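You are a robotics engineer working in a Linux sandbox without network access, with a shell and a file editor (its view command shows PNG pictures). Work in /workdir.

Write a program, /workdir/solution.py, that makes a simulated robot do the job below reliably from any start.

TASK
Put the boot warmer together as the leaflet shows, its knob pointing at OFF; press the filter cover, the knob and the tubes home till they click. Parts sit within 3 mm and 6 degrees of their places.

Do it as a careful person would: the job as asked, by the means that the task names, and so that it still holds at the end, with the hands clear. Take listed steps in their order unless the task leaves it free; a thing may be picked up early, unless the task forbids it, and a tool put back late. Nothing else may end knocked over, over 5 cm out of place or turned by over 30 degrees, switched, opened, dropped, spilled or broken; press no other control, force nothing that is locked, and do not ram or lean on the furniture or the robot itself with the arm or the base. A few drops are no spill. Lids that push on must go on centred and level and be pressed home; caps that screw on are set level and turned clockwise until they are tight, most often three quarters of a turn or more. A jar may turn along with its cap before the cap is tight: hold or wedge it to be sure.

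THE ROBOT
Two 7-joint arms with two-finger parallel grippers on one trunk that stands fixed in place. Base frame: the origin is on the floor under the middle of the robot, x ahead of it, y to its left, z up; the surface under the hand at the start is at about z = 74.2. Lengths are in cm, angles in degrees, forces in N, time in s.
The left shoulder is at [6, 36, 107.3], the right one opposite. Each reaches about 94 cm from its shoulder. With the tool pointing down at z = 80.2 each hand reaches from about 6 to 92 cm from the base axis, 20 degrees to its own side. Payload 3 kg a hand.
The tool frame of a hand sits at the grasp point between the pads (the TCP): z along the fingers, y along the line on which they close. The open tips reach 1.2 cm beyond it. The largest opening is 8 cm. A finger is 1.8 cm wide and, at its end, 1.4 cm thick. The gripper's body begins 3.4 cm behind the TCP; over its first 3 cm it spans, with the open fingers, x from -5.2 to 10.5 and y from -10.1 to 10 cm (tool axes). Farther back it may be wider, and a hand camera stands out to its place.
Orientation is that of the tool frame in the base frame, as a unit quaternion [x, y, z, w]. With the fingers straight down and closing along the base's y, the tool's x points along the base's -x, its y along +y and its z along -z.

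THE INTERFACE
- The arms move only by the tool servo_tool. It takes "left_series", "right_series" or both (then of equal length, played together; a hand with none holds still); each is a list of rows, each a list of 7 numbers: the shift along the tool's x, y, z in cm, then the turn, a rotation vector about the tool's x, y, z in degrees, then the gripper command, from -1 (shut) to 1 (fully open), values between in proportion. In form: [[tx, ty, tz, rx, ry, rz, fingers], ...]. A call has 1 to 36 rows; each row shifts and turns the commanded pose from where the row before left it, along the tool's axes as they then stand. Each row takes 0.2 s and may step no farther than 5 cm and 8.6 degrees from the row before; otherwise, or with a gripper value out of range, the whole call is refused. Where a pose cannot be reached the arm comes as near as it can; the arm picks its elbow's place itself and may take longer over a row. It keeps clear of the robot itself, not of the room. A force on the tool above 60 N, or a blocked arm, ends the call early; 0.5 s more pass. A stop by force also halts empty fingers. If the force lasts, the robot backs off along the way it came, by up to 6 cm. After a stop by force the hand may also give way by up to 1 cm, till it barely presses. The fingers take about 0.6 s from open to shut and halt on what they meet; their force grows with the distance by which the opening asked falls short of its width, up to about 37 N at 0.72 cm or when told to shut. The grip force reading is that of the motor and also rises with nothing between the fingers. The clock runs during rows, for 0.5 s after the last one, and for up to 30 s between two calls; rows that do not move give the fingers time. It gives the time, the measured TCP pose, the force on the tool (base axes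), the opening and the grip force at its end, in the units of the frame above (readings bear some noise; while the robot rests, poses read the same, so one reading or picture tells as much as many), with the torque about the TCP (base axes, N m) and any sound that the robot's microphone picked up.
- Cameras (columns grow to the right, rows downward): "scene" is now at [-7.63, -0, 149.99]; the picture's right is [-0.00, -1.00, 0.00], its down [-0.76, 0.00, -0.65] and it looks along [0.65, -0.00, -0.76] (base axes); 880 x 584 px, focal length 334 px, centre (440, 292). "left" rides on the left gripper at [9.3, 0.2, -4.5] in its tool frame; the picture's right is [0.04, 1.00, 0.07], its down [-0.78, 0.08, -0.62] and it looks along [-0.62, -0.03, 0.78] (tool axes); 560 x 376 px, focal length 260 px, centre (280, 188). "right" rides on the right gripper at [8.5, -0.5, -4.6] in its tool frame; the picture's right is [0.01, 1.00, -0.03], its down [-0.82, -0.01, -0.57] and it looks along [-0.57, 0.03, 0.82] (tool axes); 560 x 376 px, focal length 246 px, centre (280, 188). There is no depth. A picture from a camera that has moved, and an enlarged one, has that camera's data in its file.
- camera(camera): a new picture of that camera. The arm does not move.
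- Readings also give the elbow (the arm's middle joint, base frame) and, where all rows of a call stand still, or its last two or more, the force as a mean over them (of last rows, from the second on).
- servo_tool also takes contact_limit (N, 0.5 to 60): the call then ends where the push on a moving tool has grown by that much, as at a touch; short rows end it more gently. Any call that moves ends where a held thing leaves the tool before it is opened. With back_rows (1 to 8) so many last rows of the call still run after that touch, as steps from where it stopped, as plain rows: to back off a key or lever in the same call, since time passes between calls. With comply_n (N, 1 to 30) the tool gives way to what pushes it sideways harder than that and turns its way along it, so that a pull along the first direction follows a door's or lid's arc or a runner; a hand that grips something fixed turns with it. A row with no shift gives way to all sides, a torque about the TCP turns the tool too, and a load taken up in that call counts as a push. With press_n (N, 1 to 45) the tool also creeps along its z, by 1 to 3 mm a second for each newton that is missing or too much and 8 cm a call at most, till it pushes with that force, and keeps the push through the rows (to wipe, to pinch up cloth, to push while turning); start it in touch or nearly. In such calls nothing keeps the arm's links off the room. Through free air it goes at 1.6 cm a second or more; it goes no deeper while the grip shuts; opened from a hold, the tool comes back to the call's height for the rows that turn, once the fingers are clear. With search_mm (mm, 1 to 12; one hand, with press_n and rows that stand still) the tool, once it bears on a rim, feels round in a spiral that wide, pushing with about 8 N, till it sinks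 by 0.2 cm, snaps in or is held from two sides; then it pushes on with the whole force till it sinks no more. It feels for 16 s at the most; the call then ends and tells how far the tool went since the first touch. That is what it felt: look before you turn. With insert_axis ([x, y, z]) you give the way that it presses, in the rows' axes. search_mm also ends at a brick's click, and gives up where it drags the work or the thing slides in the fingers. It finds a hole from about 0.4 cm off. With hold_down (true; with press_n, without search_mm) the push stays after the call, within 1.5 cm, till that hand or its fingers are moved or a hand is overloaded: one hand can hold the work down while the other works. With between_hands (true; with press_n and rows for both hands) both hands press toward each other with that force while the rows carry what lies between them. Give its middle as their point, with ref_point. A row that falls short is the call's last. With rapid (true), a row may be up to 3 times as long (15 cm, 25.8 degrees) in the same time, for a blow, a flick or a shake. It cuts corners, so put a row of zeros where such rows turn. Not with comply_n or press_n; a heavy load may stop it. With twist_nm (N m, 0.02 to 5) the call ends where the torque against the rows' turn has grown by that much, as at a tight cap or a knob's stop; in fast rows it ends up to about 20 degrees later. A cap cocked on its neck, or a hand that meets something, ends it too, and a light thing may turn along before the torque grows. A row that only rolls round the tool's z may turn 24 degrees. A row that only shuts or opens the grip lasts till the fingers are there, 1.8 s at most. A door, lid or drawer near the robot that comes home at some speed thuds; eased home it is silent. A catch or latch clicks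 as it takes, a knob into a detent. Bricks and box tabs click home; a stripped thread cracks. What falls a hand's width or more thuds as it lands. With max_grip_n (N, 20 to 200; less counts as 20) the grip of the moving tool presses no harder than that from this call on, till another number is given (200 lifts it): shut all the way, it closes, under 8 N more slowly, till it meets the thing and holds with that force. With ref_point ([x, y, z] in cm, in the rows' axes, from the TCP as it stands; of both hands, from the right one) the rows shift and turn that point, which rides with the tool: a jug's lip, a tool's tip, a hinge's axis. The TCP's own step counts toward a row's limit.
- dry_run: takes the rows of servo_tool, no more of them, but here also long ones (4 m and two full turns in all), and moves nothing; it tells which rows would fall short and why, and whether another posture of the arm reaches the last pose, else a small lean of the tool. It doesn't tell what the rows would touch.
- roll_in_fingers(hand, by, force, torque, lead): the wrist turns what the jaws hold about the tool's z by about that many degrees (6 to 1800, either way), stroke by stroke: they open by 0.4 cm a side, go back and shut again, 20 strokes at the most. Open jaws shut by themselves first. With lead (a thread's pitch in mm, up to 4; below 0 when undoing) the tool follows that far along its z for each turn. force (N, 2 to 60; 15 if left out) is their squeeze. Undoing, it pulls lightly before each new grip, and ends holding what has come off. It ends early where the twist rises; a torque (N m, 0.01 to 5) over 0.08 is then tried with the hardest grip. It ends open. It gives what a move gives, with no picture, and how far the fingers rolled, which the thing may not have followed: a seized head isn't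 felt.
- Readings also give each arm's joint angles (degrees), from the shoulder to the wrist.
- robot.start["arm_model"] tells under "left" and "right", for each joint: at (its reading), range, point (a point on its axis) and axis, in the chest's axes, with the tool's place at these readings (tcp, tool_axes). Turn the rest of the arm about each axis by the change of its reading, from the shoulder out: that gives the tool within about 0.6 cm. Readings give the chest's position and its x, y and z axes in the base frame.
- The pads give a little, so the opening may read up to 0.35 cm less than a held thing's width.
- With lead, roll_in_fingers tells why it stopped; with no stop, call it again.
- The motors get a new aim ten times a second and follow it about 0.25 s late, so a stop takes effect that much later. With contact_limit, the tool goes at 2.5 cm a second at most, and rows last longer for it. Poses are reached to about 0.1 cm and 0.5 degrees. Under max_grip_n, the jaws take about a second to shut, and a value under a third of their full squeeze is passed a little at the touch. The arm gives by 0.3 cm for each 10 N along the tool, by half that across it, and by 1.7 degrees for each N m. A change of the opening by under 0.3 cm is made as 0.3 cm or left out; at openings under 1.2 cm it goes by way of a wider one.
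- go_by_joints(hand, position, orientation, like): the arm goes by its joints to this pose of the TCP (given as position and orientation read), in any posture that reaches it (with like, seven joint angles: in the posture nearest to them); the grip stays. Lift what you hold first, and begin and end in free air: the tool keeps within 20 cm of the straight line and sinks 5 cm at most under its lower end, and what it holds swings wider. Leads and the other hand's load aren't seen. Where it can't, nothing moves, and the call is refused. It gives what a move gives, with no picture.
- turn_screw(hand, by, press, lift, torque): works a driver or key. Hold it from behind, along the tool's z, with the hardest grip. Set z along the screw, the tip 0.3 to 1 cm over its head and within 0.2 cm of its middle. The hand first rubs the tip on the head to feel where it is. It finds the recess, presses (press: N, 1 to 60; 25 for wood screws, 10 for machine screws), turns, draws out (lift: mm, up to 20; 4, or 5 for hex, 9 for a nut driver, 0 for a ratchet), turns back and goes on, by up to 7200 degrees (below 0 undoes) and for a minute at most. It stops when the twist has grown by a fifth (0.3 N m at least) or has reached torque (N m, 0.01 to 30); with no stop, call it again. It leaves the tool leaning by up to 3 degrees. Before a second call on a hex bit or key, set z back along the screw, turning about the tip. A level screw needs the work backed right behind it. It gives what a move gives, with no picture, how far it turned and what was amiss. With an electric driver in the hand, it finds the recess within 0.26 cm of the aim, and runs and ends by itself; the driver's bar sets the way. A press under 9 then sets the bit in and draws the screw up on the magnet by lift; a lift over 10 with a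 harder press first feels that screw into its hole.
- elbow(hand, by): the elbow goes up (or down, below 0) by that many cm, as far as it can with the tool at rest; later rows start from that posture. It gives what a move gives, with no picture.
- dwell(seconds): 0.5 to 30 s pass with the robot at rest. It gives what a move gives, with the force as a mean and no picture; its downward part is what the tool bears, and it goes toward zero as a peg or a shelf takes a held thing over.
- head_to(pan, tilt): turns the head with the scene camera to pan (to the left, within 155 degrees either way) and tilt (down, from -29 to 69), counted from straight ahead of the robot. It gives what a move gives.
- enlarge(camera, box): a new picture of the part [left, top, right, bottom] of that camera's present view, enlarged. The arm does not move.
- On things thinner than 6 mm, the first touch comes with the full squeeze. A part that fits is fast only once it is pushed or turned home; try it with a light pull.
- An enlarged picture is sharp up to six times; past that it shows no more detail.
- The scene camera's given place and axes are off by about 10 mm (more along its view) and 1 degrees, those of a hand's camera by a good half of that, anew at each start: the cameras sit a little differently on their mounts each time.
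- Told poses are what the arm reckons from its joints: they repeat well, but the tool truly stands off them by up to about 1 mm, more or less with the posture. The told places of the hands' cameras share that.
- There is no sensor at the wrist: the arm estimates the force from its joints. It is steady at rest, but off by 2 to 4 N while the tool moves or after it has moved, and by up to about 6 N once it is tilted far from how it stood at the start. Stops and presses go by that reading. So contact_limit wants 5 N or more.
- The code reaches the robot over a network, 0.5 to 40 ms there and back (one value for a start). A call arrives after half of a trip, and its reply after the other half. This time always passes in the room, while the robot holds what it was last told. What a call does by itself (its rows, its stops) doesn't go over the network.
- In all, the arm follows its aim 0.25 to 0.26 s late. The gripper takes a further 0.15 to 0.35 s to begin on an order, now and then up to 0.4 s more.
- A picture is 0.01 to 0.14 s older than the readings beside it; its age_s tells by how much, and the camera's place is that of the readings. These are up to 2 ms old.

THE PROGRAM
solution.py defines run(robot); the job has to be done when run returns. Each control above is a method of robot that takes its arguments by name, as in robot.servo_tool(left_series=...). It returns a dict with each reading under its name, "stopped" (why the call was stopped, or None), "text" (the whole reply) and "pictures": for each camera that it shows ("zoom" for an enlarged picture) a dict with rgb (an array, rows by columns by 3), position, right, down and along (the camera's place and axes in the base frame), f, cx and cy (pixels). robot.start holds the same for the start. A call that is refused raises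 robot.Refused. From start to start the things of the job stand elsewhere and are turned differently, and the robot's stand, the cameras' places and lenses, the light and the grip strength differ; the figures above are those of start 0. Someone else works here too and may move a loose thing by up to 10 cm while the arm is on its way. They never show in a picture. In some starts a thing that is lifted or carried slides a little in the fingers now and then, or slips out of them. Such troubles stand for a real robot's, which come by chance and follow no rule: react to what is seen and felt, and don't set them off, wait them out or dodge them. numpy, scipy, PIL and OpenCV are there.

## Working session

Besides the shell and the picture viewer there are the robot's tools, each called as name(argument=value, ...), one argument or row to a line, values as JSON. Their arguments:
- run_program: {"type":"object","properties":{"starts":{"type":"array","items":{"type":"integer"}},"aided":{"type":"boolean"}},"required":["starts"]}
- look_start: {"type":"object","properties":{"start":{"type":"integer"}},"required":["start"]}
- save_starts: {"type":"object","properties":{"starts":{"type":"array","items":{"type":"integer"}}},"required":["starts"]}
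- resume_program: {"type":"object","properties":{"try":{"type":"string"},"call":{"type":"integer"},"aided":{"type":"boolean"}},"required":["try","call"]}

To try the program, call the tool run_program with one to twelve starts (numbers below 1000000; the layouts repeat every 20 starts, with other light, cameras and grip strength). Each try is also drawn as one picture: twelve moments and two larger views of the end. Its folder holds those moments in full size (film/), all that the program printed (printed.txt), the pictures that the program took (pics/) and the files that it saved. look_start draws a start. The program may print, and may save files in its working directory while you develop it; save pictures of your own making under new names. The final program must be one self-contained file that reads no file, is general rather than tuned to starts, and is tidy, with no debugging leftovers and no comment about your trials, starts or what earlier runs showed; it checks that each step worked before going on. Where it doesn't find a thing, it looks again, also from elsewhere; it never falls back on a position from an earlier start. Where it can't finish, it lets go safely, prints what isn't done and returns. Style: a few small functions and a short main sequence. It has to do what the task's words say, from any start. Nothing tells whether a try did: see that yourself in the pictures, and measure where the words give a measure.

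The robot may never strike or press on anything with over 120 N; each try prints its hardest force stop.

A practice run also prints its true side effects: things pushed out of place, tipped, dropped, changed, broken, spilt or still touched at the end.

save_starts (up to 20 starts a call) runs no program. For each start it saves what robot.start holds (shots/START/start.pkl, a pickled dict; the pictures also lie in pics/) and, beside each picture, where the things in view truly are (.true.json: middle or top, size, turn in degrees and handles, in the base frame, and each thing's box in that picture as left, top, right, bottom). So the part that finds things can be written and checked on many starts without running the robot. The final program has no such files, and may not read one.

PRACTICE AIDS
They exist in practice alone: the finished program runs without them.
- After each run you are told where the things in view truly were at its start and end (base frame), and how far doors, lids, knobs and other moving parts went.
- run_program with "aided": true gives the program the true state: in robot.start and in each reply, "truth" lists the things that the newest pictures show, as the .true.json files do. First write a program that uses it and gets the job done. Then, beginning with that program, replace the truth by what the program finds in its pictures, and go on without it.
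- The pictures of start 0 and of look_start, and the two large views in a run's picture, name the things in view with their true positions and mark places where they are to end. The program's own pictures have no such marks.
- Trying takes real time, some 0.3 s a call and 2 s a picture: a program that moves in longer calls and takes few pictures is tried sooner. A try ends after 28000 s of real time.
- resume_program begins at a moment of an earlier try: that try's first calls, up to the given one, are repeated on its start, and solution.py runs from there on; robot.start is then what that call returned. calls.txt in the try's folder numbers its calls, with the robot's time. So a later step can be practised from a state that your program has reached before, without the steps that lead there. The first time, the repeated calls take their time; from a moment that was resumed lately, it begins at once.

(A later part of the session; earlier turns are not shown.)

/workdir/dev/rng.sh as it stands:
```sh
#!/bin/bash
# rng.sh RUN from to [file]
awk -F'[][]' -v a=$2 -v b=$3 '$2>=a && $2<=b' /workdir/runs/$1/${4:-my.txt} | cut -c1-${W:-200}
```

run_program(
  starts=[164,166,161,162,176,168,169,170,171,172,177,178],
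  aided=true,
)

```text
start 164: the program ran to its end; ended at 702 s after 258 calls; force stops 0; side effects: none; picture: runs/044_start164/film.png
truly, at the start (base frame, cm): boot warmer base middle [66.6, -18.6, 77.5], turned 163.0 degrees; felt filter middle [79.0, 10.9, 74.6], turned 114.0 degrees; drip cup middle [50.0, 15.3, 74.6], turned 49.0 degrees; nozzle middle [67.2, -0.3, 77.4], turned -116.0 degrees; drip cup middle [45.4, -8.4, 74.6], turned -103.0 degrees; nozzle middle [44.1, -25.4, 77.4], turned -170.0 degrees; filter cover middle [56.1, 1.1, 74.9], turned 127.0 degrees; timer knob middle [56.3, -27.2, 74.6], turned -19.0 degrees; air tube middle [61.5, 21.9, 75.6], turned -178.0 degrees; air tube middle [69.5, 10.6, 81.4], turned -86.0 degrees; worn sole brush middle [63.5, 35.4, 75.9], turned -89.0 degrees; boot scraper middle [64.3, 53.7, 78.6], turned -90.0 degrees; leaflet middle [96.8, 0.3, 86.3], turned -100.0 degrees; new sole brush middle [64.3, 53.7, 76.6], turned -90.0 degrees; thumb nut middle [74.3, 53.7, 77.2], turned -90.0 degrees; thumb nut middle [54.4, 53.6, 77.2], turned -90.0 degrees
truly, at the end (base frame, cm): boot warmer base middle [66.5, -18.8, 77.5], turned 164.0 degrees; felt filter middle [71.9, -16.3, 80.0], turned 164.0 degrees; drip cup middle [71.6, -24.0, 82.2], turned -11.0 degrees; nozzle middle [71.6, -24.0, 96.5], turned -117.0 degrees; drip cup middle [59.3, -20.7, 82.2], turned -161.0 degrees; nozzle middle [59.3, -20.7, 96.5], turned 178.0 degrees; filter cover middle [72.0, -16.3, 80.2], turned -15.0 degrees; timer knob middle [62.6, -13.5, 80.0], turned 164.0 degrees; air tube middle [71.6, -24.0, 86.8], turned 135.0 degrees; air tube middle [59.4, -20.6, 86.8], turned -76.0 degrees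; thumb nut middle [54.4, 53.6, 77.2], turned -90.0 degrees
truly, parts that move: light switch rocker turns from -7 (shut) to 7 (open) degrees: 7 at the start, 7 to 7 on the way, 7 at the end
The boot warmer is put together.
real 876 s, cpu 119

start 166: the program ran to its end; ended at 2417 s after 576 calls; force stops 0; side effects: none; picture: runs/044_start166/film.png
truly, at the start (base frame, cm): boot warmer base middle [65.6, -13.8, 76.7], turned -79.0 degrees; felt filter middle [52.4, 1.4, 74.0], turned -59.0 degrees; drip cup middle [82.3, 11.1, 74.0], turned -63.0 degrees; nozzle middle [64.2, 2.9, 76.7], turned -158.0 degrees; drip cup middle [72.1, -44.9, 74.0], turned -111.0 degrees; nozzle middle [48.1, -30.5, 76.7], turned -119.0 degrees; filter cover middle [63.1, -42.2, 74.3], turned 111.0 degrees; timer knob middle [82.8, -25.9, 74.0], turned 25.0 degrees; air tube middle [81.6, -8.5, 74.9], turned -17.0 degrees; air tube middle [66.4, -31.3, 74.9], turned -104.0 degrees; worn sole brush middle [70.9, 22.1, 75.2], turned -70.0 degrees; thumb nut middle [55.6, 34.5, 76.5], turned -68.0 degrees; boot scraper middle [64.5, 38.0, 77.8], turned -68.0 degrees; new sole brush middle [64.5, 38.0, 76.0], turned -68.0 degrees; leaflet middle [97.4, -19.5, 86.2], turned -93.0 degrees; thumb nut middle [73.5, 41.6, 76.5], turned -68.0 degrees
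truly, at the end (base frame, cm): boot warmer base middle [54.3, 4.3, 76.7], turned -34.0 degrees; felt filter middle [48.6, 3.6, 79.1], turned -34.0 degrees; drip cup middle [79.8, 0.0, 74.0], turned -149.0 degrees; nozzle middle [60.3, -37.7, 76.7], turned 85.0 degrees; drip cup middle [72.1, -44.9, 74.0], turned -111.0 degrees; nozzle middle [48.1, -30.5, 76.7], turned -119.0 degrees; filter cover middle [48.5, 3.6, 79.4], turned 146.0 degrees; timer knob middle [56.1, -1.7, 79.1], turned -33.0 degrees; air tube middle [51.2, 10.6, 85.6], turned 106.0 degrees; air tube middle [57.9, 9.5, 79.9], turned 122.0 degrees
Not done: a tube is not fitted; a cup is not fitted; a cup is not fitted; a nozzle is not fitted; a nozzle is not fitted.
real 2628 s, cpu 868

start 161: the program ran to its end; ended at 832 s after 302 calls; force stops 0; side effects: none; picture: runs/044_start161/film.png
truly, at the start (base frame, cm): boot warmer base middle [56.8, -14.4, 77.2], turned -7.0 degrees; felt filter middle [46.9, -28.8, 74.5], turned 38.0 degrees; drip cup middle [38.2, -9.3, 74.4], turned 163.0 degrees; nozzle middle [67.1, 4.5, 77.1], turned 177.0 degrees; drip cup middle [51.5, 18.0, 74.4], turned -166.0 degrees; nozzle middle [30.8, -32.6, 77.1], turned -36.0 degrees; filter cover middle [57.9, -28.3, 74.7], turned -148.0 degrees; timer knob middle [32.1, -11.8, 74.5], turned 118.0 degrees; air tube middle [47.5, 6.4, 75.4], turned -24.0 degrees; air tube middle [39.8, -38.0, 75.4], turned 84.0 degrees; worn sole brush middle [54.7, 27.4, 75.7], turned -106.0 degrees; thumb nut middle [63.4, 41.2, 77.0], turned -112.0 degrees; boot scraper middle [54.6, 44.7, 78.3], turned -112.0 degrees; new sole brush middle [54.6, 44.7, 76.4], turned -112.0 degrees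; thumb nut middle [45.7, 48.2, 77.0], turned -112.0 degrees; leaflet middle [80.9, -16.2, 87.6], turned -94.0 degrees
truly, at the end (base frame, cm): boot warmer base middle [56.8, -14.4, 77.2], turned -7.0 degrees; felt filter middle [51.9, -17.6, 79.5], turned 173.0 degrees; drip cup middle [51.1, -10.2, 81.6], turned 143.0 degrees; nozzle middle [51.2, -10.2, 95.2], turned 106.0 degrees; drip cup middle [63.1, -11.7, 81.6], turned 177.0 degrees; nozzle middle [63.2, -11.7, 95.2], turned -3.0 degrees; filter cover middle [52.0, -17.6, 79.8], turned -7.0 degrees; timer knob middle [61.1, -18.9, 79.5], turned -7.0 degrees; air tube middle [51.2, -10.2, 86.0], turned -61.0 degrees; air tube middle [63.2, -11.7, 86.0], turned -96.0 degrees; thumb nut middle [45.7, 48.2, 77.0], turned -112.0 degrees; boot scraper middle [54.6, 44.7, 78.3], turned -112.0 degrees; new sole brush middle [54.6, 44.7, 76.4], turned -112.0 degrees
truly, parts that move: light switch rocker turns from -7 (shut) to 7 (open) degrees: 7 at the start, 7 to 7 on the way, 7 at the end
The boot warmer is put together.
real 931 s, cpu 117

start 162: the program ran to its end; ended at 717 s after 273 calls; force stops 0; side effects: none; picture: runs/044_start162/film.png
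truly, at the start (base frame, cm): boot warmer base middle [62.0, -18.8, 78.1], turned -109.0 degrees; felt filter middle [54.0, 6.2, 75.3], turned -147.0 degrees; drip cup middle [56.2, -41.7, 75.3], turned 75.0 degrees; nozzle middle [65.3, 10.6, 78.0], turned -53.0 degrees; drip cup middle [74.6, -24.0, 75.3], turned -8.0 degrees; nozzle middle [45.4, -9.4, 78.0], turned 17.0 degrees; filter cover middle [43.3, -18.0, 75.6], turned -92.0 degrees; timer knob middle [73.0, -36.9, 75.3], turned 93.0 degrees; air tube middle [76.5, 3.6, 76.2], turned -8.0 degrees; air tube middle [45.5, -39.5, 76.2], turned 124.0 degrees; worn sole brush middle [63.7, 23.3, 76.6], turned -93.0 degrees
truly, at the end (base frame, cm): boot warmer base middle [62.0, -18.8, 78.1], turned -109.0 degrees; felt filter middle [59.9, -13.4, 80.4], turned -108.0 degrees; drip cup middle [63.4, -25.8, 82.6], turned 89.0 degrees; nozzle middle [67.3, -14.1, 96.3], turned -54.0 degrees; drip cup middle [67.3, -14.2, 82.6], turned 76.0 degrees; nozzle middle [63.4, -25.7, 96.3], turned 0.0 degrees; filter cover middle [59.9, -13.4, 80.7], turned -109.0 degrees; timer knob middle [56.7, -22.2, 80.5], turned -107.0 degrees; air tube middle [63.4, -25.7, 87.0], turned 177.0 degrees; air tube middle [67.3, -14.1, 87.0], turned -79.0 degrees; thumb nut middle [50.2, 44.4, 78.0], turned -95.0 degrees; boot scraper middle [60.3, 43.4, 79.4], turned -95.0 degrees
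truly, parts that move: light switch rocker turns from -7 (shut) to 7 (open) degrees: 7 at the start, 7 to 7 on the way, 7 at the end
The boot warmer is put together.
real 858 s, cpu 111

start 176: the program ran to its end; ended at 667 s after 244 calls; force stops 0; side effects: none; picture: runs/044_start176/film.png
truly, at the start (base frame, cm): boot warmer base middle [60.6, -19.8, 77.0], turned -95.0 degrees; felt filter middle [43.3, 21.8, 74.4], turned -154.0 degrees; drip cup middle [38.9, -14.8, 74.3], turned 150.0 degrees; nozzle middle [64.0, 12.1, 76.9], turned 156.0 degrees; drip cup middle [45.2, -20.7, 74.3], turned -19.0 degrees; nozzle middle [45.4, -13.3, 76.9], turned 133.0 degrees; filter cover middle [47.3, -31.2, 74.6], turned 97.0 degrees; timer knob middle [43.6, 9.0, 74.4], turned -99.0 degrees; air tube middle [53.3, -1.7, 75.2], turned 84.0 degrees; air tube middle [65.4, -40.0, 75.2], turned 35.0 degrees; worn sole brush middle [55.6, 30.0, 75.6], turned -96.0 degrees
truly, at the end (base frame, cm): boot warmer base middle [60.5, -20.9, 77.0], turned -95.0 degrees; felt filter middle [57.3, -16.4, 79.3], turned -95.0 degrees; drip cup middle [64.4, -15.5, 81.3], turned -120.0 degrees; nozzle middle [64.4, -15.4, 94.5], turned 155.0 degrees; drip cup middle [63.3, -27.0, 81.3], turned 73.0 degrees; nozzle middle [63.3, -27.0, 94.5], turned 174.0 degrees; filter cover middle [57.3, -16.4, 79.5], turned 84.0 degrees; timer knob middle [56.3, -25.3, 79.3], turned -95.0 degrees; air tube middle [64.4, -15.4, 85.5], turned -95.0 degrees; air tube middle [63.3, -27.1, 85.5], turned -95.0 degrees; thumb nut middle [52.0, 48.5, 76.9], turned -101.0 degrees; boot scraper middle [61.6, 46.6, 78.3], turned -101.0 degrees
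truly, parts that move: light switch rocker turns from -7 (shut) to 7 (open) degrees: 7 at the start, 7 to 7 on the way, 7 at the end
The boot warmer is put together.
real 850 s, cpu 95

start 168: the program ran to its end; ended at 909 s after 299 calls; force stops 0; side effects: none; picture: runs/044_start168/film.png
truly, at the start (base frame, cm): boot warmer base middle [66.8, 10.8, 77.3], turned -88.0 degrees; felt filter middle [51.6, 25.8, 74.5], turned -101.0 degrees; drip cup middle [78.2, 27.8, 74.4], turned 38.0 degrees; nozzle middle [53.4, 16.5, 77.2], turned 136.0 degrees; drip cup middle [51.2, -18.1, 74.4], turned 115.0 degrees; nozzle middle [76.4, -18.5, 77.2], turned -161.0 degrees; filter cover middle [49.0, -4.4, 74.7], turned 0.0 degrees; timer knob middle [67.5, -10.9, 74.5], turned 110.0 degrees; air tube middle [73.8, 37.7, 75.4], turned 75.0 degrees; air tube middle [81.4, 8.2, 75.4], turned -178.0 degrees; worn sole brush middle [57.2, 46.8, 75.6], turned -86.0 degrees; thumb nut middle [56.3, 67.2, 77.0], turned -97.0 degrees; boot scraper middle [65.9, 66.1, 78.3], turned -97.0 degrees
truly, at the end (base frame, cm): boot warmer base middle [66.8, 10.8, 77.3], turned -88.0 degrees; felt filter middle [62.8, 15.2, 79.7], turned -88.0 degrees; drip cup middle [70.5, 4.8, 81.8], turned 74.0 degrees; nozzle middle [70.1, 17.1, 95.8], turned 101.0 degrees; drip cup middle [70.1, 17.1, 81.8], turned 136.0 degrees; nozzle middle [70.6, 4.8, 95.8], turned -98.0 degrees; filter cover middle [62.8, 15.2, 79.9], turned 93.0 degrees; timer knob middle [63.0, 5.7, 79.7], turned -87.0 degrees; air tube middle [70.1, 17.2, 86.3], turned 94.0 degrees; air tube middle [70.6, 4.8, 86.3], turned -73.0 degrees; worn sole brush middle [57.2, 46.8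, 75.6], turned -86.0 degrees; thumb nut middle [56.3, 67.2, 77.0], turned -97.0 degrees
truly, parts that move: light switch rocker turns from -7 (shut) to 7 (open) degrees: 7 at the start, 7 to 7 on the way, 7 at the end
The boot warmer is put together.
real 1136 s, cpu 208

start 169: the program ran to its end; ended at 871 s after 313 calls; force stops 0; side effects: none; picture: runs/044_start169/film.png
truly, at the start (base frame, cm): boot warmer base middle [57.1, -9.2, 77.5], turned 6.0 degrees; felt filter middle [48.0, 14.3, 74.8], turned 111.0 degrees; drip cup middle [59.9, 5.6, 74.7], turned 51.0 degrees; nozzle middle [70.5, 18.4, 77.4], turned -91.0 degrees; drip cup middle [38.1, -10.5, 74.7], turned -94.0 degrees; nozzle middle [38.0, -19.8, 77.4], turned 52.0 degrees; filter cover middle [46.1, 3.0, 75.0], turned 43.0 degrees; timer knob middle [60.6, -34.1, 74.8], turned -140.0 degrees; air tube middle [49.5, 22.7, 75.6], turned 177.0 degrees; air tube middle [44.7, -27.9, 75.6], turned -1.0 degrees; worn sole brush middle [59.0, 31.3, 76.0], turned -92.0 degrees; thumb nut middle [61.4, 47.8, 77.4], turned -105.0 degrees; boot scraper middle [51.9, 50.3, 78.7], turned -105.0 degrees; new sole brush middle [51.9, 50.3, 76.8], turned -105.0 degrees
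truly, at the end (base frame, cm): boot warmer base middle [57.0, -9.2, 77.5], turned 6.0 degrees; felt filter middle [52.9, -13.3, 79.9], turned 6.0 degrees; drip cup middle [50.6, -6.2, 82.0], turned 8.0 degrees; nozzle middle [50.6, -6.2, 95.8], turned -119.0 degrees; drip cup middle [62.8, -5.0, 82.0], turned -104.0 degrees; nozzle middle [62.7, -5.1, 95.8], turned -176.0 degrees; filter cover middle [53.0, -13.4, 80.2], turned 6.0 degrees; timer knob middle [62.3, -12.6, 79.9], turned 5.0 degrees; air tube middle [62.8, -5.1, 86.4], turned -64.0 degrees; air tube middle [50.6, -6.2, 86.4], turned -85.0 degrees; thumb nut middle [42.3, 52.8, 77.4], turned -105.0 degrees; boot scraper middle [51.9, 50.3, 78.7], turned -105.0 degrees; new sole brush middle [51.9, 50.3, 76.8], turned -105.0 degrees
The boot warmer is put together.
real 994 s, cpu 138

start 170: the program ran to its end; ended at 658 s after 240 calls; force stops 0; side effects: none; picture: runs/044_start170/film.png
truly, at the start (base frame, cm): boot warmer base middle [58.7, 2.0, 78.9], turned -81.0 degrees; felt filter middle [43.7, 14.3, 75.9], turned -158.0 degrees; drip cup middle [62.9, -24.3, 75.8], turned -117.0 degrees; nozzle middle [65.1, 21.7, 78.8], turned 94.0 degrees; drip cup middle [38.1, -23.0, 75.8], turned 81.0 degrees; nozzle middle [41.9, 4.7, 78.8], turned 89.0 degrees; filter cover middle [53.7, 20.5, 76.2], turned -73.0 degrees; timer knob middle [49.2, -18.0, 75.9], turned -71.0 degrees; air tube middle [48.8, 31.5, 76.9], turned -83.0 degrees; air tube middle [62.5, -17.0, 82.9], turned 38.0 degrees; worn sole brush middle [60.0, 41.3, 77.0], turned -102.0 degrees; thumb nut middle [53.5, 58.9, 78.3], turned -93.0 degrees; leaflet middle [86.0, -2.7, 88.3], turned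 -84.0 degrees; boot scraper middle [63.1, 58.3, 79.7], turned -93.0 degrees; new sole brush middle [63.1, 58.3, 77.8], turned -93.0 degrees
truly, at the end (base frame, cm): boot warmer base middle [58.7, 2.0, 78.9], turned -81.0 degrees; felt filter middle [54.0, 6.1, 81.4], turned -81.0 degrees; drip cup middle [63.5, -4.0, 83.7], turned -94.0 degrees; nozzle middle [61.4, 9.1, 98.5], turned 89.0 degrees; drip cup middle [61.4, 9.1, 83.7], turned 120.0 degrees; nozzle middle [63.5, -3.8, 98.5], turned 124.0 degrees; filter cover middle [53.9, 6.0, 81.7], turned 99.0 degrees; timer knob middle [55.4, -4.0, 81.4], turned -81.0 degrees; air tube middle [61.4, 9.1, 88.4], turned -60.0 degrees; air tube middle [63.5, -3.9, 88.4], turned 56.0 degrees; thumb nut middle [53.5, 58.9, 78.3], turned -93.0 degrees; boot scraper middle [63.1, 58.3, 79.7], turned -93.0 degrees
truly, parts that move: light switch rocker turns from -7 (shut) to 7 (open) degrees: 7 at the start, 7 to 7 on the way, 7 at the end
The boot warmer is put together.
real 801 s, cpu 100

start 171: the program ran to its end; ended at 605 s after 226 calls; force stops 0; side effects: none; picture: runs/044_start171/film.png
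truly, at the start (base frame, cm): boot warmer base middle [66.8, 5.0, 77.9], turned -165.0 degrees; felt filter middle [59.4, -25.4, 75.3], turned -159.0 degrees; drip cup middle [55.4, 18.6, 75.2], turned -115.0 degrees; nozzle middle [46.9, 13.9, 77.8], turned 34.0 degrees; drip cup middle [75.8, -11.0, 75.2], turned 9.0 degrees; nozzle middle [67.9, -29.9, 77.8], turned -135.0 degrees; filter cover middle [58.8, -8.7, 75.5], turned -9.0 degrees; timer knob middle [58.0, -33.4, 75.3], turned -2.0 degrees; air tube middle [72.8, 21.2, 76.1], turned 61.0 degrees; air tube middle [79.1, -26.4, 76.1], turned -174.0 degrees; worn sole brush middle [56.2, 30.1, 76.5], turned -76.0 degrees; boot scraper middle [52.6, 50.1, 79.1], turned -87.0 degrees; thumb nut middle [62.0, 50.6, 77.7], turned -87.0 degrees; new sole brush middle [52.6, 50.1, 77.2], turned -87.0 degrees; thumb nut middle [43.1, 49.5, 77.7], turned -87.0 degrees
truly, at the end (base frame, cm): boot warmer base middle [66.8, 4.9, 77.9], turned -165.0 degrees; drip cup middle [62.0, 0.2, 82.2], turned -116.0 degrees; nozzle middle [73.4, 3.2, 95.4], turned 2.0 degrees; drip cup middle [73.3, 3.2, 82.2], turned -22.0 degrees; nozzle middle [62.1, 0.2, 95.4], turned -91.0 degrees; filter cover middle [70.0, 9.5, 80.4], turned 15.0 degrees; timer knob middle [61.3, 7.4, 80.2], turned -165.0 degrees; air tube middle [73.3, 3.1, 86.4], turned 90.0 degrees; air tube middle [62.0, 0.2, 86.4], turned -75.0 degrees; thumb nut middle [43.1, 49.5, 77.7], turned -87.0 degrees; boot scraper middle [52.6, 50.1, 79.1], turned -87.0 degrees; new sole brush middle [52.6, 50.1, 77.2], turned -87.0 degrees; thumb nut middle [62.0, 50.6, 77.7], turned -87.0 degrees
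truly, parts that move: light switch rocker turns from -7 (shut) to 7 (open) degrees: 7 at the start, 7 to 7 on the way, 7 at the end
The boot warmer is put together.
real 750 s, cpu 99

start 172: the program ran to its end; ended at 1146 s after 347 calls; force stops 0; side effects: none; picture: runs/044_start172/film.png
truly, at the start (base frame, cm): boot warmer base middle [65.4, 14.9, 77.5], turned -95.0 degrees; felt filter middle [46.0, 35.6, 74.9], turned -101.0 degrees; drip cup middle [63.4, -13.2, 74.8], turned 150.0 degrees; nozzle middle [55.9, 34.9, 77.5], turned -94.0 degrees; drip cup middle [50.6, -9.4, 74.8], turned -80.0 degrees; nozzle middle [63.9, -2.2, 77.5], turned -18.0 degrees; filter cover middle [81.8, -7.7, 75.1], turned 157.0 degrees; timer knob middle [72.0, 33.6, 74.9], turned -173.0 degrees; air tube middle [71.9, 39.6, 75.7], turned -82.0 degrees; air tube middle [83.3, 4.7, 75.7], turned 169.0 degrees; worn sole brush middle [63.4, 50.4, 76.1], turned -87.0 degrees
truly, at the end (base frame, cm): boot warmer base middle [65.4, 14.9, 77.5], turned -95.0 degrees; felt filter middle [62.3, 19.4, 79.8], turned 85.0 degrees; drip cup middle [68.2, 8.8, 81.8], turned -168.0 degrees; nozzle middle [69.3, 20.4, 95.0], turned -117.0 degrees; drip cup middle [69.3, 20.4, 81.8], turned -50.0 degrees; nozzle middle [68.2, 8.8, 95.0], turned 1.0 degrees; filter cover middle [62.2, 19.5, 80.0], turned 85.0 degrees; timer knob middle [61.2, 10.6, 79.8], turned -95.0 degrees; air tube middle [69.3, 20.4, 86.0], turned 67.0 degrees; air tube middle [68.2, 8.8, 86.0], turned 24.0 degrees; thumb nut middle [46.5, 64.2, 77.4], turned -85.0 degrees; boot scraper middle [56.1, 65.1, 78.7], turned -85.0 degrees; new sole brush middle [56.1, 65.1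, 76.9], turned -85.0 degrees
truly, parts that move: light switch rocker turns from -7 (shut) to 7 (open) degrees: 7 at the start, 7 to 7 on the way, 7 at the end
The boot warmer is put together.
real 1467 s, cpu 356

start 177: the program ran to its end; ended at 787 s after 265 calls; force stops 0; side effects: none; picture: runs/044_start177/film.png
truly, at the start (base frame, cm): boot warmer base middle [51.6, 5.2, 76.8], turned -81.0 degrees; felt filter middle [40.5, -14.9, 74.1], turned 78.0 degrees; drip cup middle [64.2, -14.4, 74.1], turned -124.0 degrees; nozzle middle [39.3, 24.8, 76.7], turned -176.0 degrees; drip cup middle [54.6, -10.7, 74.1], turned -109.0 degrees; nozzle middle [40.0, -6.4, 76.7], turned -148.0 degrees; filter cover middle [37.8, 6.1, 74.3], turned -41.0 degrees; timer knob middle [32.1, 34.5, 74.1], turned 75.0 degrees; air tube middle [52.0, 27.4, 75.0], turned -143.0 degrees; air tube middle [66.6, 6.2, 75.0], turned 1.0 degrees; leaflet middle [82.3, 18.0, 86.9], turned -91.0 degrees; light switch rocker middle [95.7, 27.2, 123.5], turned to 7.0 degrees (shut -7.0, open 7.0); worn sole brush middle [39.7, 41.7, 75.4], turned -100.0 degrees
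truly, at the end (base frame, cm): boot warmer base middle [51.5, 5.2, 76.8], turned -81.0 degrees; felt filter middle [47.3, 8.9, 79.1], turned 100.0 degrees; drip cup middle [56.0, -0.1, 81.2], turned -98.0 degrees; nozzle middle [54.1, 11.7, 94.7], turned 152.0 degrees; drip cup middle [54.1, 11.6, 81.2], turned -114.0 degrees; nozzle middle [56.0, -0.1, 94.7], turned -140.0 degrees; filter cover middle [47.2, 8.9, 79.4], turned -81.0 degrees; timer knob middle [48.5, -0.2, 79.1], turned -81.0 degrees; air tube middle [54.0, 11.7, 85.5], turned 40.0 degrees; air tube middle [55.9, -0.1, 85.5], turned -164.0 degrees; thumb nut middle [37.2, 59.3, 76.8], turned -80.0 degrees; boot scraper middle [47.0, 60.9, 78.1], turned -80.0 degrees; worn sole brush middle [39.7, 41.7, 75.4], turned -100.0 degrees; new sole brush middle [47.0, 60.9, 76.2], turned -80.0 degrees; thumb nut middle [56.9, 62.6, 76.8], turned -80.0 degrees
truly, parts that move: light switch rocker turns from -7 (shut) to 7 (open) degrees: 7 at the start, 7 to 7 on the way, 7 at the end
The boot warmer is put together.
real 975 s, cpu 141

start 178: the program ran to its end; ended at 898 s after 300 calls; force stops 0; side effects: none; picture: runs/044_start178/film.png
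truly, at the start (base frame, cm): boot warmer base middle [57.2, 0.2, 77.9], turned -99.0 degrees; felt filter middle [61.6, -18.7, 74.9], turned -97.0 degrees; drip cup middle [70.4, -24.6, 74.9], turned -31.0 degrees; nozzle middle [72.2, 11.6, 77.8], turned 151.0 degrees; drip cup middle [40.2, -0.5, 74.9], turned 81.0 degrees; nozzle middle [60.0, -26.3, 77.8], turned -31.0 degrees; filter cover middle [67.9, 18.9, 75.2], turned -15.0 degrees; timer knob middle [45.1, -24.8, 74.9], turned -59.0 degrees; air tube middle [48.2, 21.2, 75.9], turned -114.0 degrees; air tube middle [39.9, -15.2, 75.9], turned -33.0 degrees; worn sole brush middle [59.2, 38.6, 76.1], turned -86.0 degrees; thumb nut middle [57.8, 56.3, 77.4], turned -92.0 degrees; boot scraper middle [48.1, 56.6, 78.7], turned -92.0 degrees; new sole brush middle [48.1, 56.6, 76.8], turned -92.0 degrees; leaflet middle [83.2, 57.7, 86.5], turned -87.0 degrees
truly, at the end (base frame, cm): boot warmer base middle [57.2, 0.2, 77.9], turned -99.0 degrees; felt filter middle [54.0, 5.6, 80.4], turned -99.0 degrees; drip cup middle [59.8, -6.8, 82.7], turned 81.0 degrees; nozzle middle [59.9, -6.8, 97.5], turned 141.0 degrees; drip cup middle [62.0, 6.1, 82.7], turned 24.0 degrees; nozzle middle [62.0, 6.1, 97.5], turned -11.0 degrees; filter cover middle [54.0, 5.6, 80.7], turned -99.0 degrees; timer knob middle [52.2, -4.3, 80.4], turned -100.0 degrees; air tube middle [59.9, -6.8, 87.4], turned -93.0 degrees; air tube middle [62.0, 6.1, 87.4], turned -69.0 degrees; thumb nut middle [38.4, 57.0, 77.4], turned -92.0 degrees; boot scraper middle [48.1, 56.6, 78.7], turned -92.0 degrees; new sole brush middle [48.1, 56.6, 76.8], turned -92.0 degrees; thumb nut middle [57.8, 56.3, 77.4], turned -92.0 degrees
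truly, parts that move: light switch rocker turns from -7 (shut) to 7 (open) degrees: 7 at the start, 7 to 7 on the way, 7 at the end
The boot warmer is put together.
real 1205 s, cpu 238
```

```bash
cd /workdir && dev/sum.sh 044 | cut -c1-2600
```

```text
== 044_start161
48:felL0 ok 69:covR15  ok 98:knoL0  ok 126:tubR45 (132 servo_tool r {} stopped in row 4 (right hand): the held thing left the tool []) 141:tubR45 ok 164:tubL30 (171 servo_tool l {} stopped in row 12 (left hand): the held thing left the tool ['heard: thud']) 180:tubL15 srch  ok 217:cupL0 ok 233:cupR15 (241 servo_tool r {} stopped in row 4 (right hand): the held thing left the tool []) 249:cupR0 ok 265:nozL0 ok 282:nozL30 ok 301 The boot warmer is put together. 302 VERDICT [] clicks 4 302 real 931 s, cpu 117
== 044_start162
49:felR0 ok 71:covR0  ok 97:knoR0 !99 the knob does not lie as it was seen. 102:knoR0 srch  ok 128:cupR0>away 143:tubR30 ok 172:tubL15 srch ok 205:cupR0 ok 222:cupR0 ok 238:nozR0 ok 256:nozR0 ok 272 The boot warmer is put together. 273 VERDICT [] clicks 4 273 real 858 s, cpu 111
== 044_start164
<38 missing [felt]> 52:tubL0>away 65:felL22 ok 88:covR0 ok 107:knoR30 srch  ok 134:tubL0 ok 155:tubL45 ok 186:cupR0 ok 207:cupR0 ok 223:nozR0 ok 239:nozL0 ok 257 The boot warmer is put together. 258 VERDICT [] clicks 4 258 real 876 s, cpu 119
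== 044_start166
47:felL0 ok 67:covR0 ok 85:knoR30 (93 servo_tool r {} stopped in row 8 (right hand): the held thing left the tool ['heard: thud']) <98 missing [knob]> 100:knoR0 srch <121 bad [knob err [-0.38  1.11 -0.46]]>  !122 the knob does not sit right. <124 missing [knob]> 126:knoR0 !128 the knob does not lie as it was seen. 130:knoR30 !133 the knob does not lie as it was seen. 139:knoR30>away !141 the knob does not lie as it was seen. 146:PUSH knob [ 1.47 -2.61 -0.  ] !148 the knob does not lie as it was seen. 150:PUSH knob [-9.79  5.02  0.  ] !152 the knob does not lie as it was seen. <154 bad [knob err [-0.4   0.71  0.17]]> 154:PUSH knob [ 2.99 -0.26  0.  ] !156 the knob does not lie as it was seen. <159 missing [knob]> !179 no knob is to be seen. 184:knoR15 !186 the knob does not lie as it was seen. 192:PUSH knob [-13.87   7.98   0.  ] !194 the knob does not lie as it was seen. <196 bad [knob err [-0.33  0.66  0.01]]> 196:PUSH knob [-9.96  4.66  0.  ] !201 the hand met something as it pushed the knob. <204 missing [knob]> 206:PUSH knob [-9.4   5.72  0.  ] !208 the knob does not lie as it was seen. <210 bad [knob err [ 0.73 -0.61  0.36]]> 210:PUSH knob [-10.26   3.97   0.  ] !212 the knob does not lie as it was seen. 214:PUSH knob [-10.06   4.45   0.  ] <223 missing [knob]> 226:knoR0 srch  ok 251:tubR0>away 265:tubL30 ok 292:tubR31 srch <320 bad [tube err [ 2.39 -7.44  4.43]]>  !321 the tube does not sit right. <324 missing [tube]> 327:PUSH tube [-2.33  1.89  0.  ] !331 the tube does not lie as it was seen. 336:tubR30 !338 the tube does not lie as it was seen. 341:tubR16 !349 the fingers missed the tube. 355:tubR30 !357 the tube does not lie as it was seen. <361 bad [tube err [-1.93  1.2   0.28]]> 361:tubR15>away !364 the tube does not lie as it was seen. 367:nozR0>away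 !402 no way was found to take the tube. <405 missing [tube]> !426 no tube is to be seen. 431:PUSH tube [-2.26  1.97  0.  ] !438 the tube does not lie as it was seen. 444:tubR45 (450 servo_tool r {} stopped in row 5 (right hand): the held thing left the tool []) 457:tubR30 !459 the tube does not lie as it was seen. !464 no way was found to take the tube. 483:tubR24 !485 the tube does not lie as it was seen. 493:cupL45>away !531 no tube is to be seen. 536:tubR17 !540 the tube does not lie as it was seen. <543 bad [tube err [ 0.15 -0.16  2.18]]> 543:tubR0 <556 bad [felt err [ 17.91  36.8  -21.94], cover err [ 17.91  36.7  -22.01], knob err [ 28.98  > !556 the base is not to be seen. (559 servo_tool r {} stopped in row 2 (right hand): the held thing left the tool []) <564 missing [tube] bad [felt err
== 044_start168
<38 bad [tube err [ 0.78  0.03 -0.03]]> 47:felL8 ok 65:covL0 ok 82:knoR0  ok 109:PUSH tube [-3. -0.  0.] <122 missing [tube]> 125:PUSH tube [ 0.08 -4.5  -0.  ] 142:tubL0>away !146 the tube does not lie as it was seen. 153:PUSH tube [ 0.05 -3.   -0.  ] 169:tubR30 ok 195:tubL15  ok 229:cupL0 ok 247:cupL15 ok 264:nozL0 ok 280:nozR0 ok 298 The boot warmer is put together. 299 VERDICT [] clicks 4 299 real 1136 s, cpu 208
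== 044_start169
47:felR0 ok 73:covL0  ok 103:knoR0 !110 the fingers missed the knob. 113:knoR15 (120 servo_tool r {} stopped in row 14 (right hand): the held thing left the tool []) 124:knoR0  ok 150:tubR45 (158 servo_tool r {} stopped in row 5 (right hand): the held thing left the tool ['heard: thud']) 167:tubR45  ok 205:tubR45 ok 229:cupL0 (236 servo_tool l {} stopped in row 6 (left hand): the held thing left the tool ['heard: thud']) 248:cupL0 ok 263:cupL15 ok 280:nozL0 ok 296:nozL0 ok 312 The boot warmer is put together. 313 VERDICT [] clicks 4 313 real 994 s, cpu 138
== 044_start170
46:felR0 ok 64:covL30 ok 82:knoL0 srch  ok 112:tubR0  ok 137:tubR45  ok 176:cupR0 ok 192:cupL0 ok 208:nozL0 ok 223:nozR0 ok 239 The boot warmer is put together. 240 VERDICT [] clicks 4 240 real 801 s, cpu 100
== 044_start171
47:felR0 ok 67:covL15 ok 88:knoR0 ok 106:tubR45 ok 134:tubL15 ok 154:cupR0 srch ok 172:cupR15 ok 192:nozR0 ok 207:nozR0 ok 225 The boot warmer is put together. 226 VERDICT [] clicks 4 226 real 750 s, cpu 99
== 044_start172
48:nozL0>away (55 servo_tool l {} stopped in row 5 (left hand): the held thing left the tool []) 58:felL15 ok 76:covR15 srch ok 97:knoL0 srch  ok 121:tubR47 (129 servo_tool r {} stopped in row 8 (right hand): the held thing left the tool ['heard: thud']) <135 bad [tube err [-1.34 -0.27  0.07]]> 135:nozR0>away !152 no way was found to take the tube. !158 no way was found to take the tube. !164 no way was found to take the tube. !170 no way was found to take the tube. !177 no way was found to take the tube. !183 no way was found to take the tube. 187:PUSH tube [-2.95 -0.54  0.  ] 200:tubL17 ok 227:tubR40 ok 260:cupL0 !263 the cup does not lie as it was seen. 275:cupL0 ok 293:cupR0 ok 310:nozL0 ok 327:nozR0 ok 346 The boot warmer is put together. 347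 VERDICT [] clicks 4 347 real 1467 s, cpu 356
== 044_start176
49:felR0 ok 69:covR0 srch ok 89:knoR0 srch  ok 114:tubR45  ok 147:tubR45 srch  ok 173:cupL0 ok 191:cupR0 srch ok 209:nozR0 ok 226:nozR0 ok 243 The boot warmer is put together. 244 VERDICT [] clicks 4 244 real 850 s, cpu 95
== 044_start177
48:felL15 ok 67:covR0  ok 95:knoR38 ok 113:PUSH tube [ 0.1 -7.  -0. ] 122:tubR45>away 136:tubL0  ok 161:tubL15 srch  ok 199:cupR0 ok 215:cupR0 ok 230:nozL0 ok 246:nozR0 srch ok 264 The boot warmer is put together. 265 VERDICT [] clicks 4 265 real 975 s, cpu 141
== 044_start178
47:nozR0>away 60:felR0 ok 78:nozL0>away 92:covL30 !96 the cover does not lie as it was seen. <99 bad [cover err [-0.35 -0.41  2.22]]> 99:tubR45>away 114:nozR0>away !129 no way was found to take the cover. 132:covL0 srch ok 151:knoL0 srch  ok 181:tubR0 ok 200:tubR45 ok 231:cupL0 ok 247:cupR0 ok 265:nozR0 ok 280:nozR15 ok 299 The boot warmer is put together. 300 VERDICT [] clicks 4 300 real 1205 s, cpu 238
```

```bash
cd /workdir; W=190 dev/rng.sh 044_start166 100 133; W=170 dev/rng.sh 044_start166 108 120 mycalls.txt; echo; W=190 dev/rng.sh 044_start166 292 349; W=170 dev/rng.sh 044_start166 298 319 mycalls.txt
```

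```text
[100] above ['knob']
[100] above ['knob']
[100] above []
[100] PICK knob right cost 4.0 lean 0 [ 80.62 -24.09  74.06] to seat
[102]  close s0.75 moved [-0.96  0.19  0.  ] err [-0.34  0.4   0.06] tilt 0.0/0 yaw 2.1
[108]  hold s0.89 w 2.66 slid [ 0.11  0.39 -0.  ] [-0.   -0.05 -0.  ] err [-0.13  0.71  0.09] tilt 0.1/0 yaw 0.6
[108]  seat s0.46 False
[109]  seat s0.43 False
[113]  hold s0.89 w 2.66 slid [0.03 0.02 0.07] [-0.   -0.03  0.  ] err [-0.15  0.76  0.11] tilt 0.2/1 yaw -0.1
[113]  seat s0.47 False
[114]  seat s0.49 False
[117] ! servo_tool r {'press_n': 10, 'search_mm': 4} ht hand): it sank and bears again, or is held from two sides [] pos [63.13, -20.16, 80.36] F [-0.4, 1.3, 1.1] w 2.66
[117]  lowered [ 0.4  -0.33  0.43]
[121] look_round missing [] bad ['knob err [-0.38  1.11 -0.46] tilt 0.0/28 yaw 4.8'] clutter 16
[122]  sighted knob scene s0.24 shown 1.00 off [ 0.   -0.08  1.17] [  -4.1    0.6 -168.6] err [-0.38  1.03  0.72] tilt 2.8/28 yaw -163.9
[122]  inspect False
[122] Setback: the knob does not sit right.
[124]  sighted knob scene s0.24 shown 1.00 off [ 0.   -0.1   1.17] [  -3.4    0.2 -168.8] err [-0.38  1.01  0.71] tilt 2.3/28 yaw -164.1
[124] look_round missing ['knob'] bad [] clutter 16
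[126] above []
[126] above []
[126] above []
[126] PICK knob right cost 4.0 lean 0 [ 63.61 -20.69  79.14] to seat
[128]  close s0.79 moved [-0.77 -0.1   0.58] err [-0.35 -0.28  0.12] tilt 29.3/28 yaw 0.9
[128] Setback: the knob does not lie as it was seen.
[130] PICK knob right cost 11.0 lean 30 [ 62.85 -20.78  79.72] to seat
[133]  close s0.67 moved [-0.42  0.55 -0.37] err [-0.77  0.27 -0.25] tilt 103.0/28 yaw -61.6
[133] Setback: the knob does not lie as it was seen.
[108] t=None enlarge right
[109] t=None enlarge right
[110] t=335.0 servo_tool r {}  [] pos [35.94, -52.01, 114.26] F [0.0, 0.1, -0.3] w 2.66
[111] t=None enlarge scene
[112] t=343.6 servo_tool r {}  [] pos [62.66, -19.58, 85.4] F [-0.3, 0.8, 0.0] w 2.66
[113] t=None enlarge right
[114] t=None enlarge right
[115] t=345.3 servo_tool r {}  [] pos [62.74, -19.85, 82.18] F [0.1, 1.3, 0.6] w 2.66
[116] t=347.5 servo_tool r {'contact_limit': 6} hand): the force on the tool changed by as much as was asked [] pos [62.71, -19.85, 80.93] F [-0.3, 1.0, 1.0] w 2.66
[117] t=359.4 servo_tool r {'press_n': 10, 'search_mm': 4} ht hand): it sank and bears again, or is held from two sides [] pos [63.13, -20.16, 80.36] F [-0.4, 1.3, 1.1] w
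[118] t=360.7 servo_tool r {}  [] pos [63.13, -20.16, 80.36] F [-0.6, 1.1, 0.7] w 3.37
[119] t=362.0 servo_tool r {}  [] pos [63.08, -20.22, 85.81] F [0.5, 1.4, -0.7] w 3.37
[120] t=369.0 servo_tool r {}  [] pos [36.04, -51.99, 114.28] F [-0.8, 1.3, 0.5] w 3.37
parked right [12. -1. -9.  0. -6.  0.  6.]
parked right [12.  0. -9. -1. -6.  1.  6.]
parked left [11. -1. -9.  0. -6.  0.  6.]
parked right [11. -0. -9. -0. -6.  0.  6.]
parked right [11. -1. -9. -0. -6.  0.  6.]
parked right [11. -1. -9.  0. -6.  0.  6.]
parked right [12. -1. -9.  0. -6.  1.  6.]
parked left [11. -1. -9. -0. -6.  1.  6.]
parked right [11. -1. -9. -0. -6.  1.  6.]
parked right [11. -1. -8.  0. -6.  1.  6.]

[292]  sighted tube scene s0.95 shown 0.68 off [ 0.    0.01 -0.05] [-0.  -0.1 -0.3] err [ 0.18 -0.01 -0.02] tilt 0.1/180
[292]  inspect True
[292] PICK tube right cost 13.1 lean 31 [ 66.41 -31.27  74.95] to seat
[295]  close s0.75 moved [-0.19  0.38  0.  ] err [-0.18  0.42  0.05] tilt 90.0/90
[301]  hold s0.87 w 3.37 slid [-0.04  0.34  0.03] [ 0.02 -0.01 -0.17] err [-0.41  0.06 -0.39] tilt 0.1/179
[301]  seat s0.00 False
[302]  seat s0.00 False
[308]  hold s0.82 w 3.34 slid [-0.22  0.05  0.11] [-0.01 -0.08  0.04] err [-0.53  0.08 -0.18] tilt 0.4/177
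[308]  seat s0.00 False
[309]  seat s0.00 False
[312] ! servo_tool r {'press_n': 10, 'search_mm': 4}  [] pos [70.92, -20.25, 92.33] F [2.4, -0.2, 10.1] w 3.34
[313]  lowered [ 0.18 -0.34  1.79]
[315] ! servo_tool r {}  ['heard: thud'] pos [70.74, -20.17, 98.07] F [-0.6, -0.6, 2.1] w 4.05
[320] look_round missing [] bad ['tube err [ 2.39 -7.44  4.43] tilt 0.0/100'] clutter 18
[321]  sighted tube scene s0.12 shown 0.70 off [0.   0.05 1.9 ] [-1.  -1.8  0. ] err [ 2.39 -7.39  6.33] tilt 2.1/100
[321]  inspect False
[321] Setback: the tube does not sit right.
[324]  sighted tube scene s0.13 shown 0.68 off [0.   0.19 2.26] [-0.4 -0.2  0.1] err [ 2.26 -7.26  6.69] tilt 0.5/100
[324] look_round missing ['tube'] bad [] clutter 19
[327] above []
[327] above []
[327] above []
[327] PUSH tube [-2.33  1.89  0.  ]
[331] above ['tube']
[331] above []
[331] above []
[331]  close s0.00 moved [0. 0. 0.] err [ 0.58  0.31 -1.16] tilt 90.0/100
[331] Setback: the tube does not lie as it was seen.
[334]  sighted tube scene s0.13 shown 0.68 off [0.   0.15 2.04] [-0.3 -1.5  0. ] err [ 2.26 -7.3   6.47] tilt 1.5/100
[334] look_round missing ['tube'] bad [] clutter 16
[336] above ['tube']
[336] above []
[336] above []
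[336] PICK tube right cost 8.7 lean 30 [ 68.74 -11.94  82.19] to seat
[338]  close s0.78 moved [-0.6   0.69 -1.01] err [ 0.04  0.45 -0.02] tilt 100.3/100
[338] Setback: the tube does not lie as it was seen.
[341] PICK tube right cost 19.7 lean 16 [ 68.14 -11.25  81.18] to seat
[344]  close s0.85 moved [ 0.16 -0.86  0.05] err [ 0.2  -0.41  0.03] tilt 100.0/100
[349] Setback: the fingers missed the tube.
[298] t=1157.9 servo_tool r {}  [] pos [71.12, -32.2, 75.46] F [-0.3, 0.0, 0.3] w 3.37
[299] t=1159.4 servo_tool r {}  [] pos [71.24, -32.1, 82.13] F [-0.1, -0.3, 0.0] w 3.37
[300] t=1165.8 servo_tool r {}  [] pos [70.36, -19.69, 97.26] F [-0.3, -0.6, 1.8] w 3.37
[301] t=None enlarge right
[302] t=None enlarge right
[303] t=1173.7 servo_tool r {}  [] pos [35.92, -51.82, 114.24] F [0.3, -0.3, -0.6] w 3.39
[304] t=1174.4 servo_tool r {}  [] pos [35.89, -51.85, 114.26] F [-0.3, 0.1, -0.1] w 3.39
[305] t=None enlarge scene
[306] t=1184.5 servo_tool r {}  [] pos [69.42, -23.18, 100.13] F [-0.1, -1.1, 2.3] w 3.34
[307] t=1185.8 servo_tool r {}  [] pos [70.83, -19.79, 97.23] F [-1.1, -0.1, 1.6] w 3.34
[308] t=None enlarge right
[309] t=None enlarge right
[310] t=1187.2 servo_tool r {}  [] pos [70.82, -19.93, 94.0] F [-1.6, -0.2, 2.1] w 3.34
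[311] t=1189.5 servo_tool r {'contact_limit': 6} hand): the force on the tool changed by as much as was asked [] pos [70.8, -19.95, 92.47] F [0.4, -1.2, 2.7] w 3.34
[312] t=1206.6 servo_tool r {'press_n': 10, 'search_mm': 4}  [] pos [70.92, -20.25, 92.33] F [2.4, -0.2, 10.1] w 3.34the right tool went since the first touch: [0.11, -0.
[313] t=1209.5 servo_tool r {'press_n': 20}  [] pos [70.96, -20.24, 92.33] F [0.7, -0.9, 20.2] w 3.34
[314] t=1211.2 servo_tool r {}  [] pos [70.97, -20.26, 92.33] F [0.1, -1.0, 1.8] w 4.05
[315] t=1212.7 servo_tool r {}  ['heard: thud'] pos [70.74, -20.17, 98.07] F [-0.6, -0.6, 2.1] w 4.05
[316] t=1213.5 servo_tool r {}  [] pos [70.97, -20.3, 99.0] F [-0.4, -0.1, 1.3] w 4.05
[317] t=1221.3 servo_tool r {}  [] pos [36.09, -52.13, 114.26] F [-0.8, -0.5, 0.3] w 4.05
[318] t=1222.0 servo_tool r {}  [] pos [36.12, -52.12, 114.23] F [-0.7, -0.7, 0.0] w 4.05
[319] t=None enlarge scene
```

```bash
cd /workdir && W=210 dev/rng.sh 044_start166 0 93; W=130 dev/rng.sh 044_start166 1 40 mycalls.txt | grep -v parked; ls runs/044_start166/pics | head -40; cat runs/044_start166/pics/$(ls runs/044_start166/pics | grep json | sed -n 12p) | head -c 600
```

```text
[21] ! go_by_joints l {}  [] pos [36.0, 51.99, 114.26] F [0.8, -0.2, 0.5] w 8.01
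[35] ! go_by_joints r {}  [] pos [36.02, -52.0, 114.32] F [-0.3, 1.2, 0.6] w 8.01
[36] calibrate None scale 1.131 [ 65.75 -13.86  76.64] err [ 0.15 -0.06 -0.06] tilt 0.0/0 yaw -0.2 [(1.131, [73.1, 80.4])] table 73.03
[38]  sighted felt scene s0.00 shown 1.00 off [0.   0.24 0.31] [ 0.6  0.  -0.1] err [  8.87 -11.36   5.3 ] tilt 0.6/0 yaw -20.3
[38] look_round missing [] bad [] clutter 15
[44] look_round missing [] bad [] clutter 15
[44] calibrate 78.28 scale 1.131 [ 65.73 -13.85  76.81] err [ 0.13 -0.05  0.11] tilt 0.0/0 yaw -0.2 [(1.131, [73.1, 80.4])] table 73.19
[46]  sighted felt scene s0.00 shown 1.00 off [0.   0.24 0.32] [ 1.1  0.1 -0. ] err [  8.85 -11.35   5.47] tilt 1.1/0 yaw -20.2
[46] look_round missing [] bad [] clutter 16
[47] look_round missing [] bad [] clutter 15
[47] PICK felt left cost 1.2 lean 0 [52.5   1.39 74.07] to seat
[49]  close s0.92 moved [0.1  0.08 0.  ] err [0.2  0.07 0.07] tilt 0.0/0 yaw -0.2
[55]  hold s0.69 w 3.41 slid [-0.01  0.12 -0.  ] [-0.61 -0.02  0.35] err [0.04 0.14 0.14] tilt 0.5/1 yaw 0.1
[58]  hold s0.57 w 3.41 slid [-0.01  0.01 -0.  ] [ 0.76 -0.02 -0.21] err [0.08 0.01 0.16] tilt 0.8/1 yaw 0.3
[58]  seat s0.83 (array([0.07, 0.02, 0.08]), array([0.02, 0.08, 0.01]))
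[60]  lowered [ 0.01 -0.02 -0.11]
[67]  sighted felt scene s0.73 shown 1.00 off [ 0.    0.03 -0.02] [0.3 0.2 0.2] err [0.05 0.04 0.03] tilt 0.3/0 yaw -0.0
[67]  inspect True
[67] PICK cover right cost 3.4 lean 0 [ 63.27 -42.29  74.31] to seat
[69]  close s0.97 moved [-0.61  0.35  0.  ] err [-0.44  0.26  0.01] tilt 0.0/0 yaw 0.7
[75]  hold s0.72 w 6.82 slid [0.04 0.03 0.04] [ 0.04 -0.03 -0.06] err [-0.46  0.04 -0.02] tilt 0.4/0 yaw 0.1
[75]  seat s0.66 (array([-0.15,  0.39,  0.03]), array([ 0.05, -0.09, -0.73]))
[78] ! servo_tool r {'press_n': 10, 'search_mm': 4} ht hand): it sank and bears again, or is held from two sides ['heard: snap'] pos [60.64, -10.09, 79.88] F [-0.3, 1.8, 2.0] w 6.78
[79]  lowered [-0.49 -0.27 -0.06]
[85]  sighted cover scene s0.96 shown 1.00 off [0.   0.   0.07] [ 0.2 -0.  -0.7] err [0.15 0.   0.06] tilt 0.2/0 yaw 0.1
[85]  inspect True
[85] PICK knob right cost 6.8 lean 30 [ 82.97 -25.91  74.06] to seat
[88]  close s0.76 moved [-0.19 -0.1   0.  ] err [-0.02 -0.11  0.06] tilt 0.0/0 yaw 0.9
[93] ! servo_tool r {} stopped in row 8 (right hand): the held thing left the tool ['heard: thud'] pos [77.18, -25.26, 84.59] F [0.8, 0.5, 0.0] w 0.0
[1] t=None camera left
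[2] t=None camera right
[3] t=None camera scene
[4] t=8.1 servo_tool l {}  [] pos [35.9, 51.99, 114.38] F [0.1, -0.8, 0.6] w 8.01
[5] t=11.6 servo_tool r {}  [] pos [35.91, -52.04, 114.25] F [-0.1, 1.0, 0.9] w 8.01
[6] t=None enlarge scene
[7] t=31.2 servo_tool l {}  [] pos [68.17, 21.79, 116.58] F [0.9, -1.1, 0.5] w 8.01
[8] t=33.1 servo_tool l {}  [] pos [70.32, 13.18, 113.69] F [0.2, -0.9, 1.3] w 8.01
[9] t=None enlarge left
[10] t=37.9 servo_tool l {}  [] pos [48.73, -17.86, 120.54] F [0.4, -0.8, 2.2] w 8.01
[11] t=None enlarge left
[12] t=41.4 servo_tool l {}  [] pos [60.68, -10.11, 97.57] F [1.1, -0.6, 0.6] w 8.01
[13] t=None enlarge left
[14] t=46.2 servo_tool l {}  [] pos [60.24, 12.23, 114.46] F [1.0, -1.2, -1.3] w 8.01
[15] t=None enlarge left
[16] t=50.5 servo_tool l {}  [] pos [37.25, -23.7, 98.34] F [0.1, -0.4, 2.6] w 8.01
[17] t=None enlarge left
[18] t=58.2 servo_tool l {}  [] pos [45.85, 44.87, 113.28] F [0.3, -0.7, 0.5] w 8.01
[19] t=60.5 servo_tool l {}  [] pos [35.98, 51.98, 114.04] F [0.5, -1.0, -0.6] w 8.01
[20] t=61.2 servo_tool l {}  [] pos [35.97, 52.02, 114.32] F [-0.2, -0.8, 2.0] w 8.01
[21] t=63.3 go_by_joints l {}  [] pos [36.0, 51.99, 114.26] F [0.8, -0.2, 0.5] w 8.01
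[22] t=71.8 servo_tool r {}  [] pos [68.64, -45.28, 114.54] F [-0.7, 1.0, 0.5] w 8.01
[23] t=73.7 servo_tool r {}  [] pos [73.48, -42.23, 111.79] F [-0.3, 0.7, 2.2] w 8.01
[24] t=None enlarge right
[25] t=80.7 servo_tool r {}  [] pos [60.58, 11.18, 115.76] F [-0.1, 0.7, 0.0] w 8.01
[26] t=None enlarge right
[27] t=87.1 servo_tool r {}  [] pos [54.76, -8.27, 96.11] F [0.3, 1.1, 0.3] w 8.01
[28] t=None enlarge right
[29] t=92.8 servo_tool r {}  [] pos [59.97, -39.05, 115.74] F [-0.7, 0.6, 0.7] w 8.01
[30] t=None enlarge right
[31] t=98.8 servo_tool r {}  [] pos [64.48, 7.49, 101.26] F [-0.4, -0.2, 0.8] w 8.01
[32] t=None enlarge right
[33] t=106.5 servo_tool r {}  [] pos [47.8, -46.42, 115.65] F [0.1, 1.4, 0.6] w 8.01
[34] t=109.2 servo_tool r {}  [] pos [35.91, -51.97, 114.2] F [0.5, 1.0, 1.4] w 8.01
[35] t=111.2 go_by_joints r {}  [] pos [36.02, -52.0, 114.32] F [-0.3, 1.2, 0.6] w 8.01
[36] t=None enlarge scene
[37] t=None enlarge scene
[38] t=None enlarge scene
[39] t=137.0 servo_tool r {}  [] pos [66.89, -13.57, 86.39] F [-0.4, 1.5, 0.7] w 1.32
[40] t=139.9 servo_tool r {'contact_limit': 8}  [] pos [66.87, -13.69, 80.5] F [0.0, 0.7, 0.6] w 1.32
000_left.json
000_left.png
000_right.json
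000_right.png
000_scene.json
000_scene.png
001_left.json
001_left.png
002_right.json
002_right.png
003_scene.json
003_scene.png
007_zoom.json
007_zoom.png
011_zoom.json
011_zoom.png
014_zoom.json
014_zoom.png
016_zoom.json
016_zoom.png
019_zoom.json
019_zoom.png
021_zoom.json
021_zoom.png
031_zoom.json
031_zoom.png
034_zoom.json
034_zoom.png
037_zoom.json
037_zoom.png
040_zoom.json
040_zoom.png
043_zoom.json
043_zoom.png
048_zoom.json
048_zoom.png
049_zoom.json
049_zoom.png
051_zoom.json
051_zoom.png
{"position": [28.89, -18.26, 98.66], "right": [0.4448, 0.8956, -0.011], "down": [0.4875, -0.2318, 0.8418], "along": [0.7514, -0.3797, -0.5397], "f": 436.5, "cx": 94.7, "cy": 296.0, "age_s": 0.044}
```

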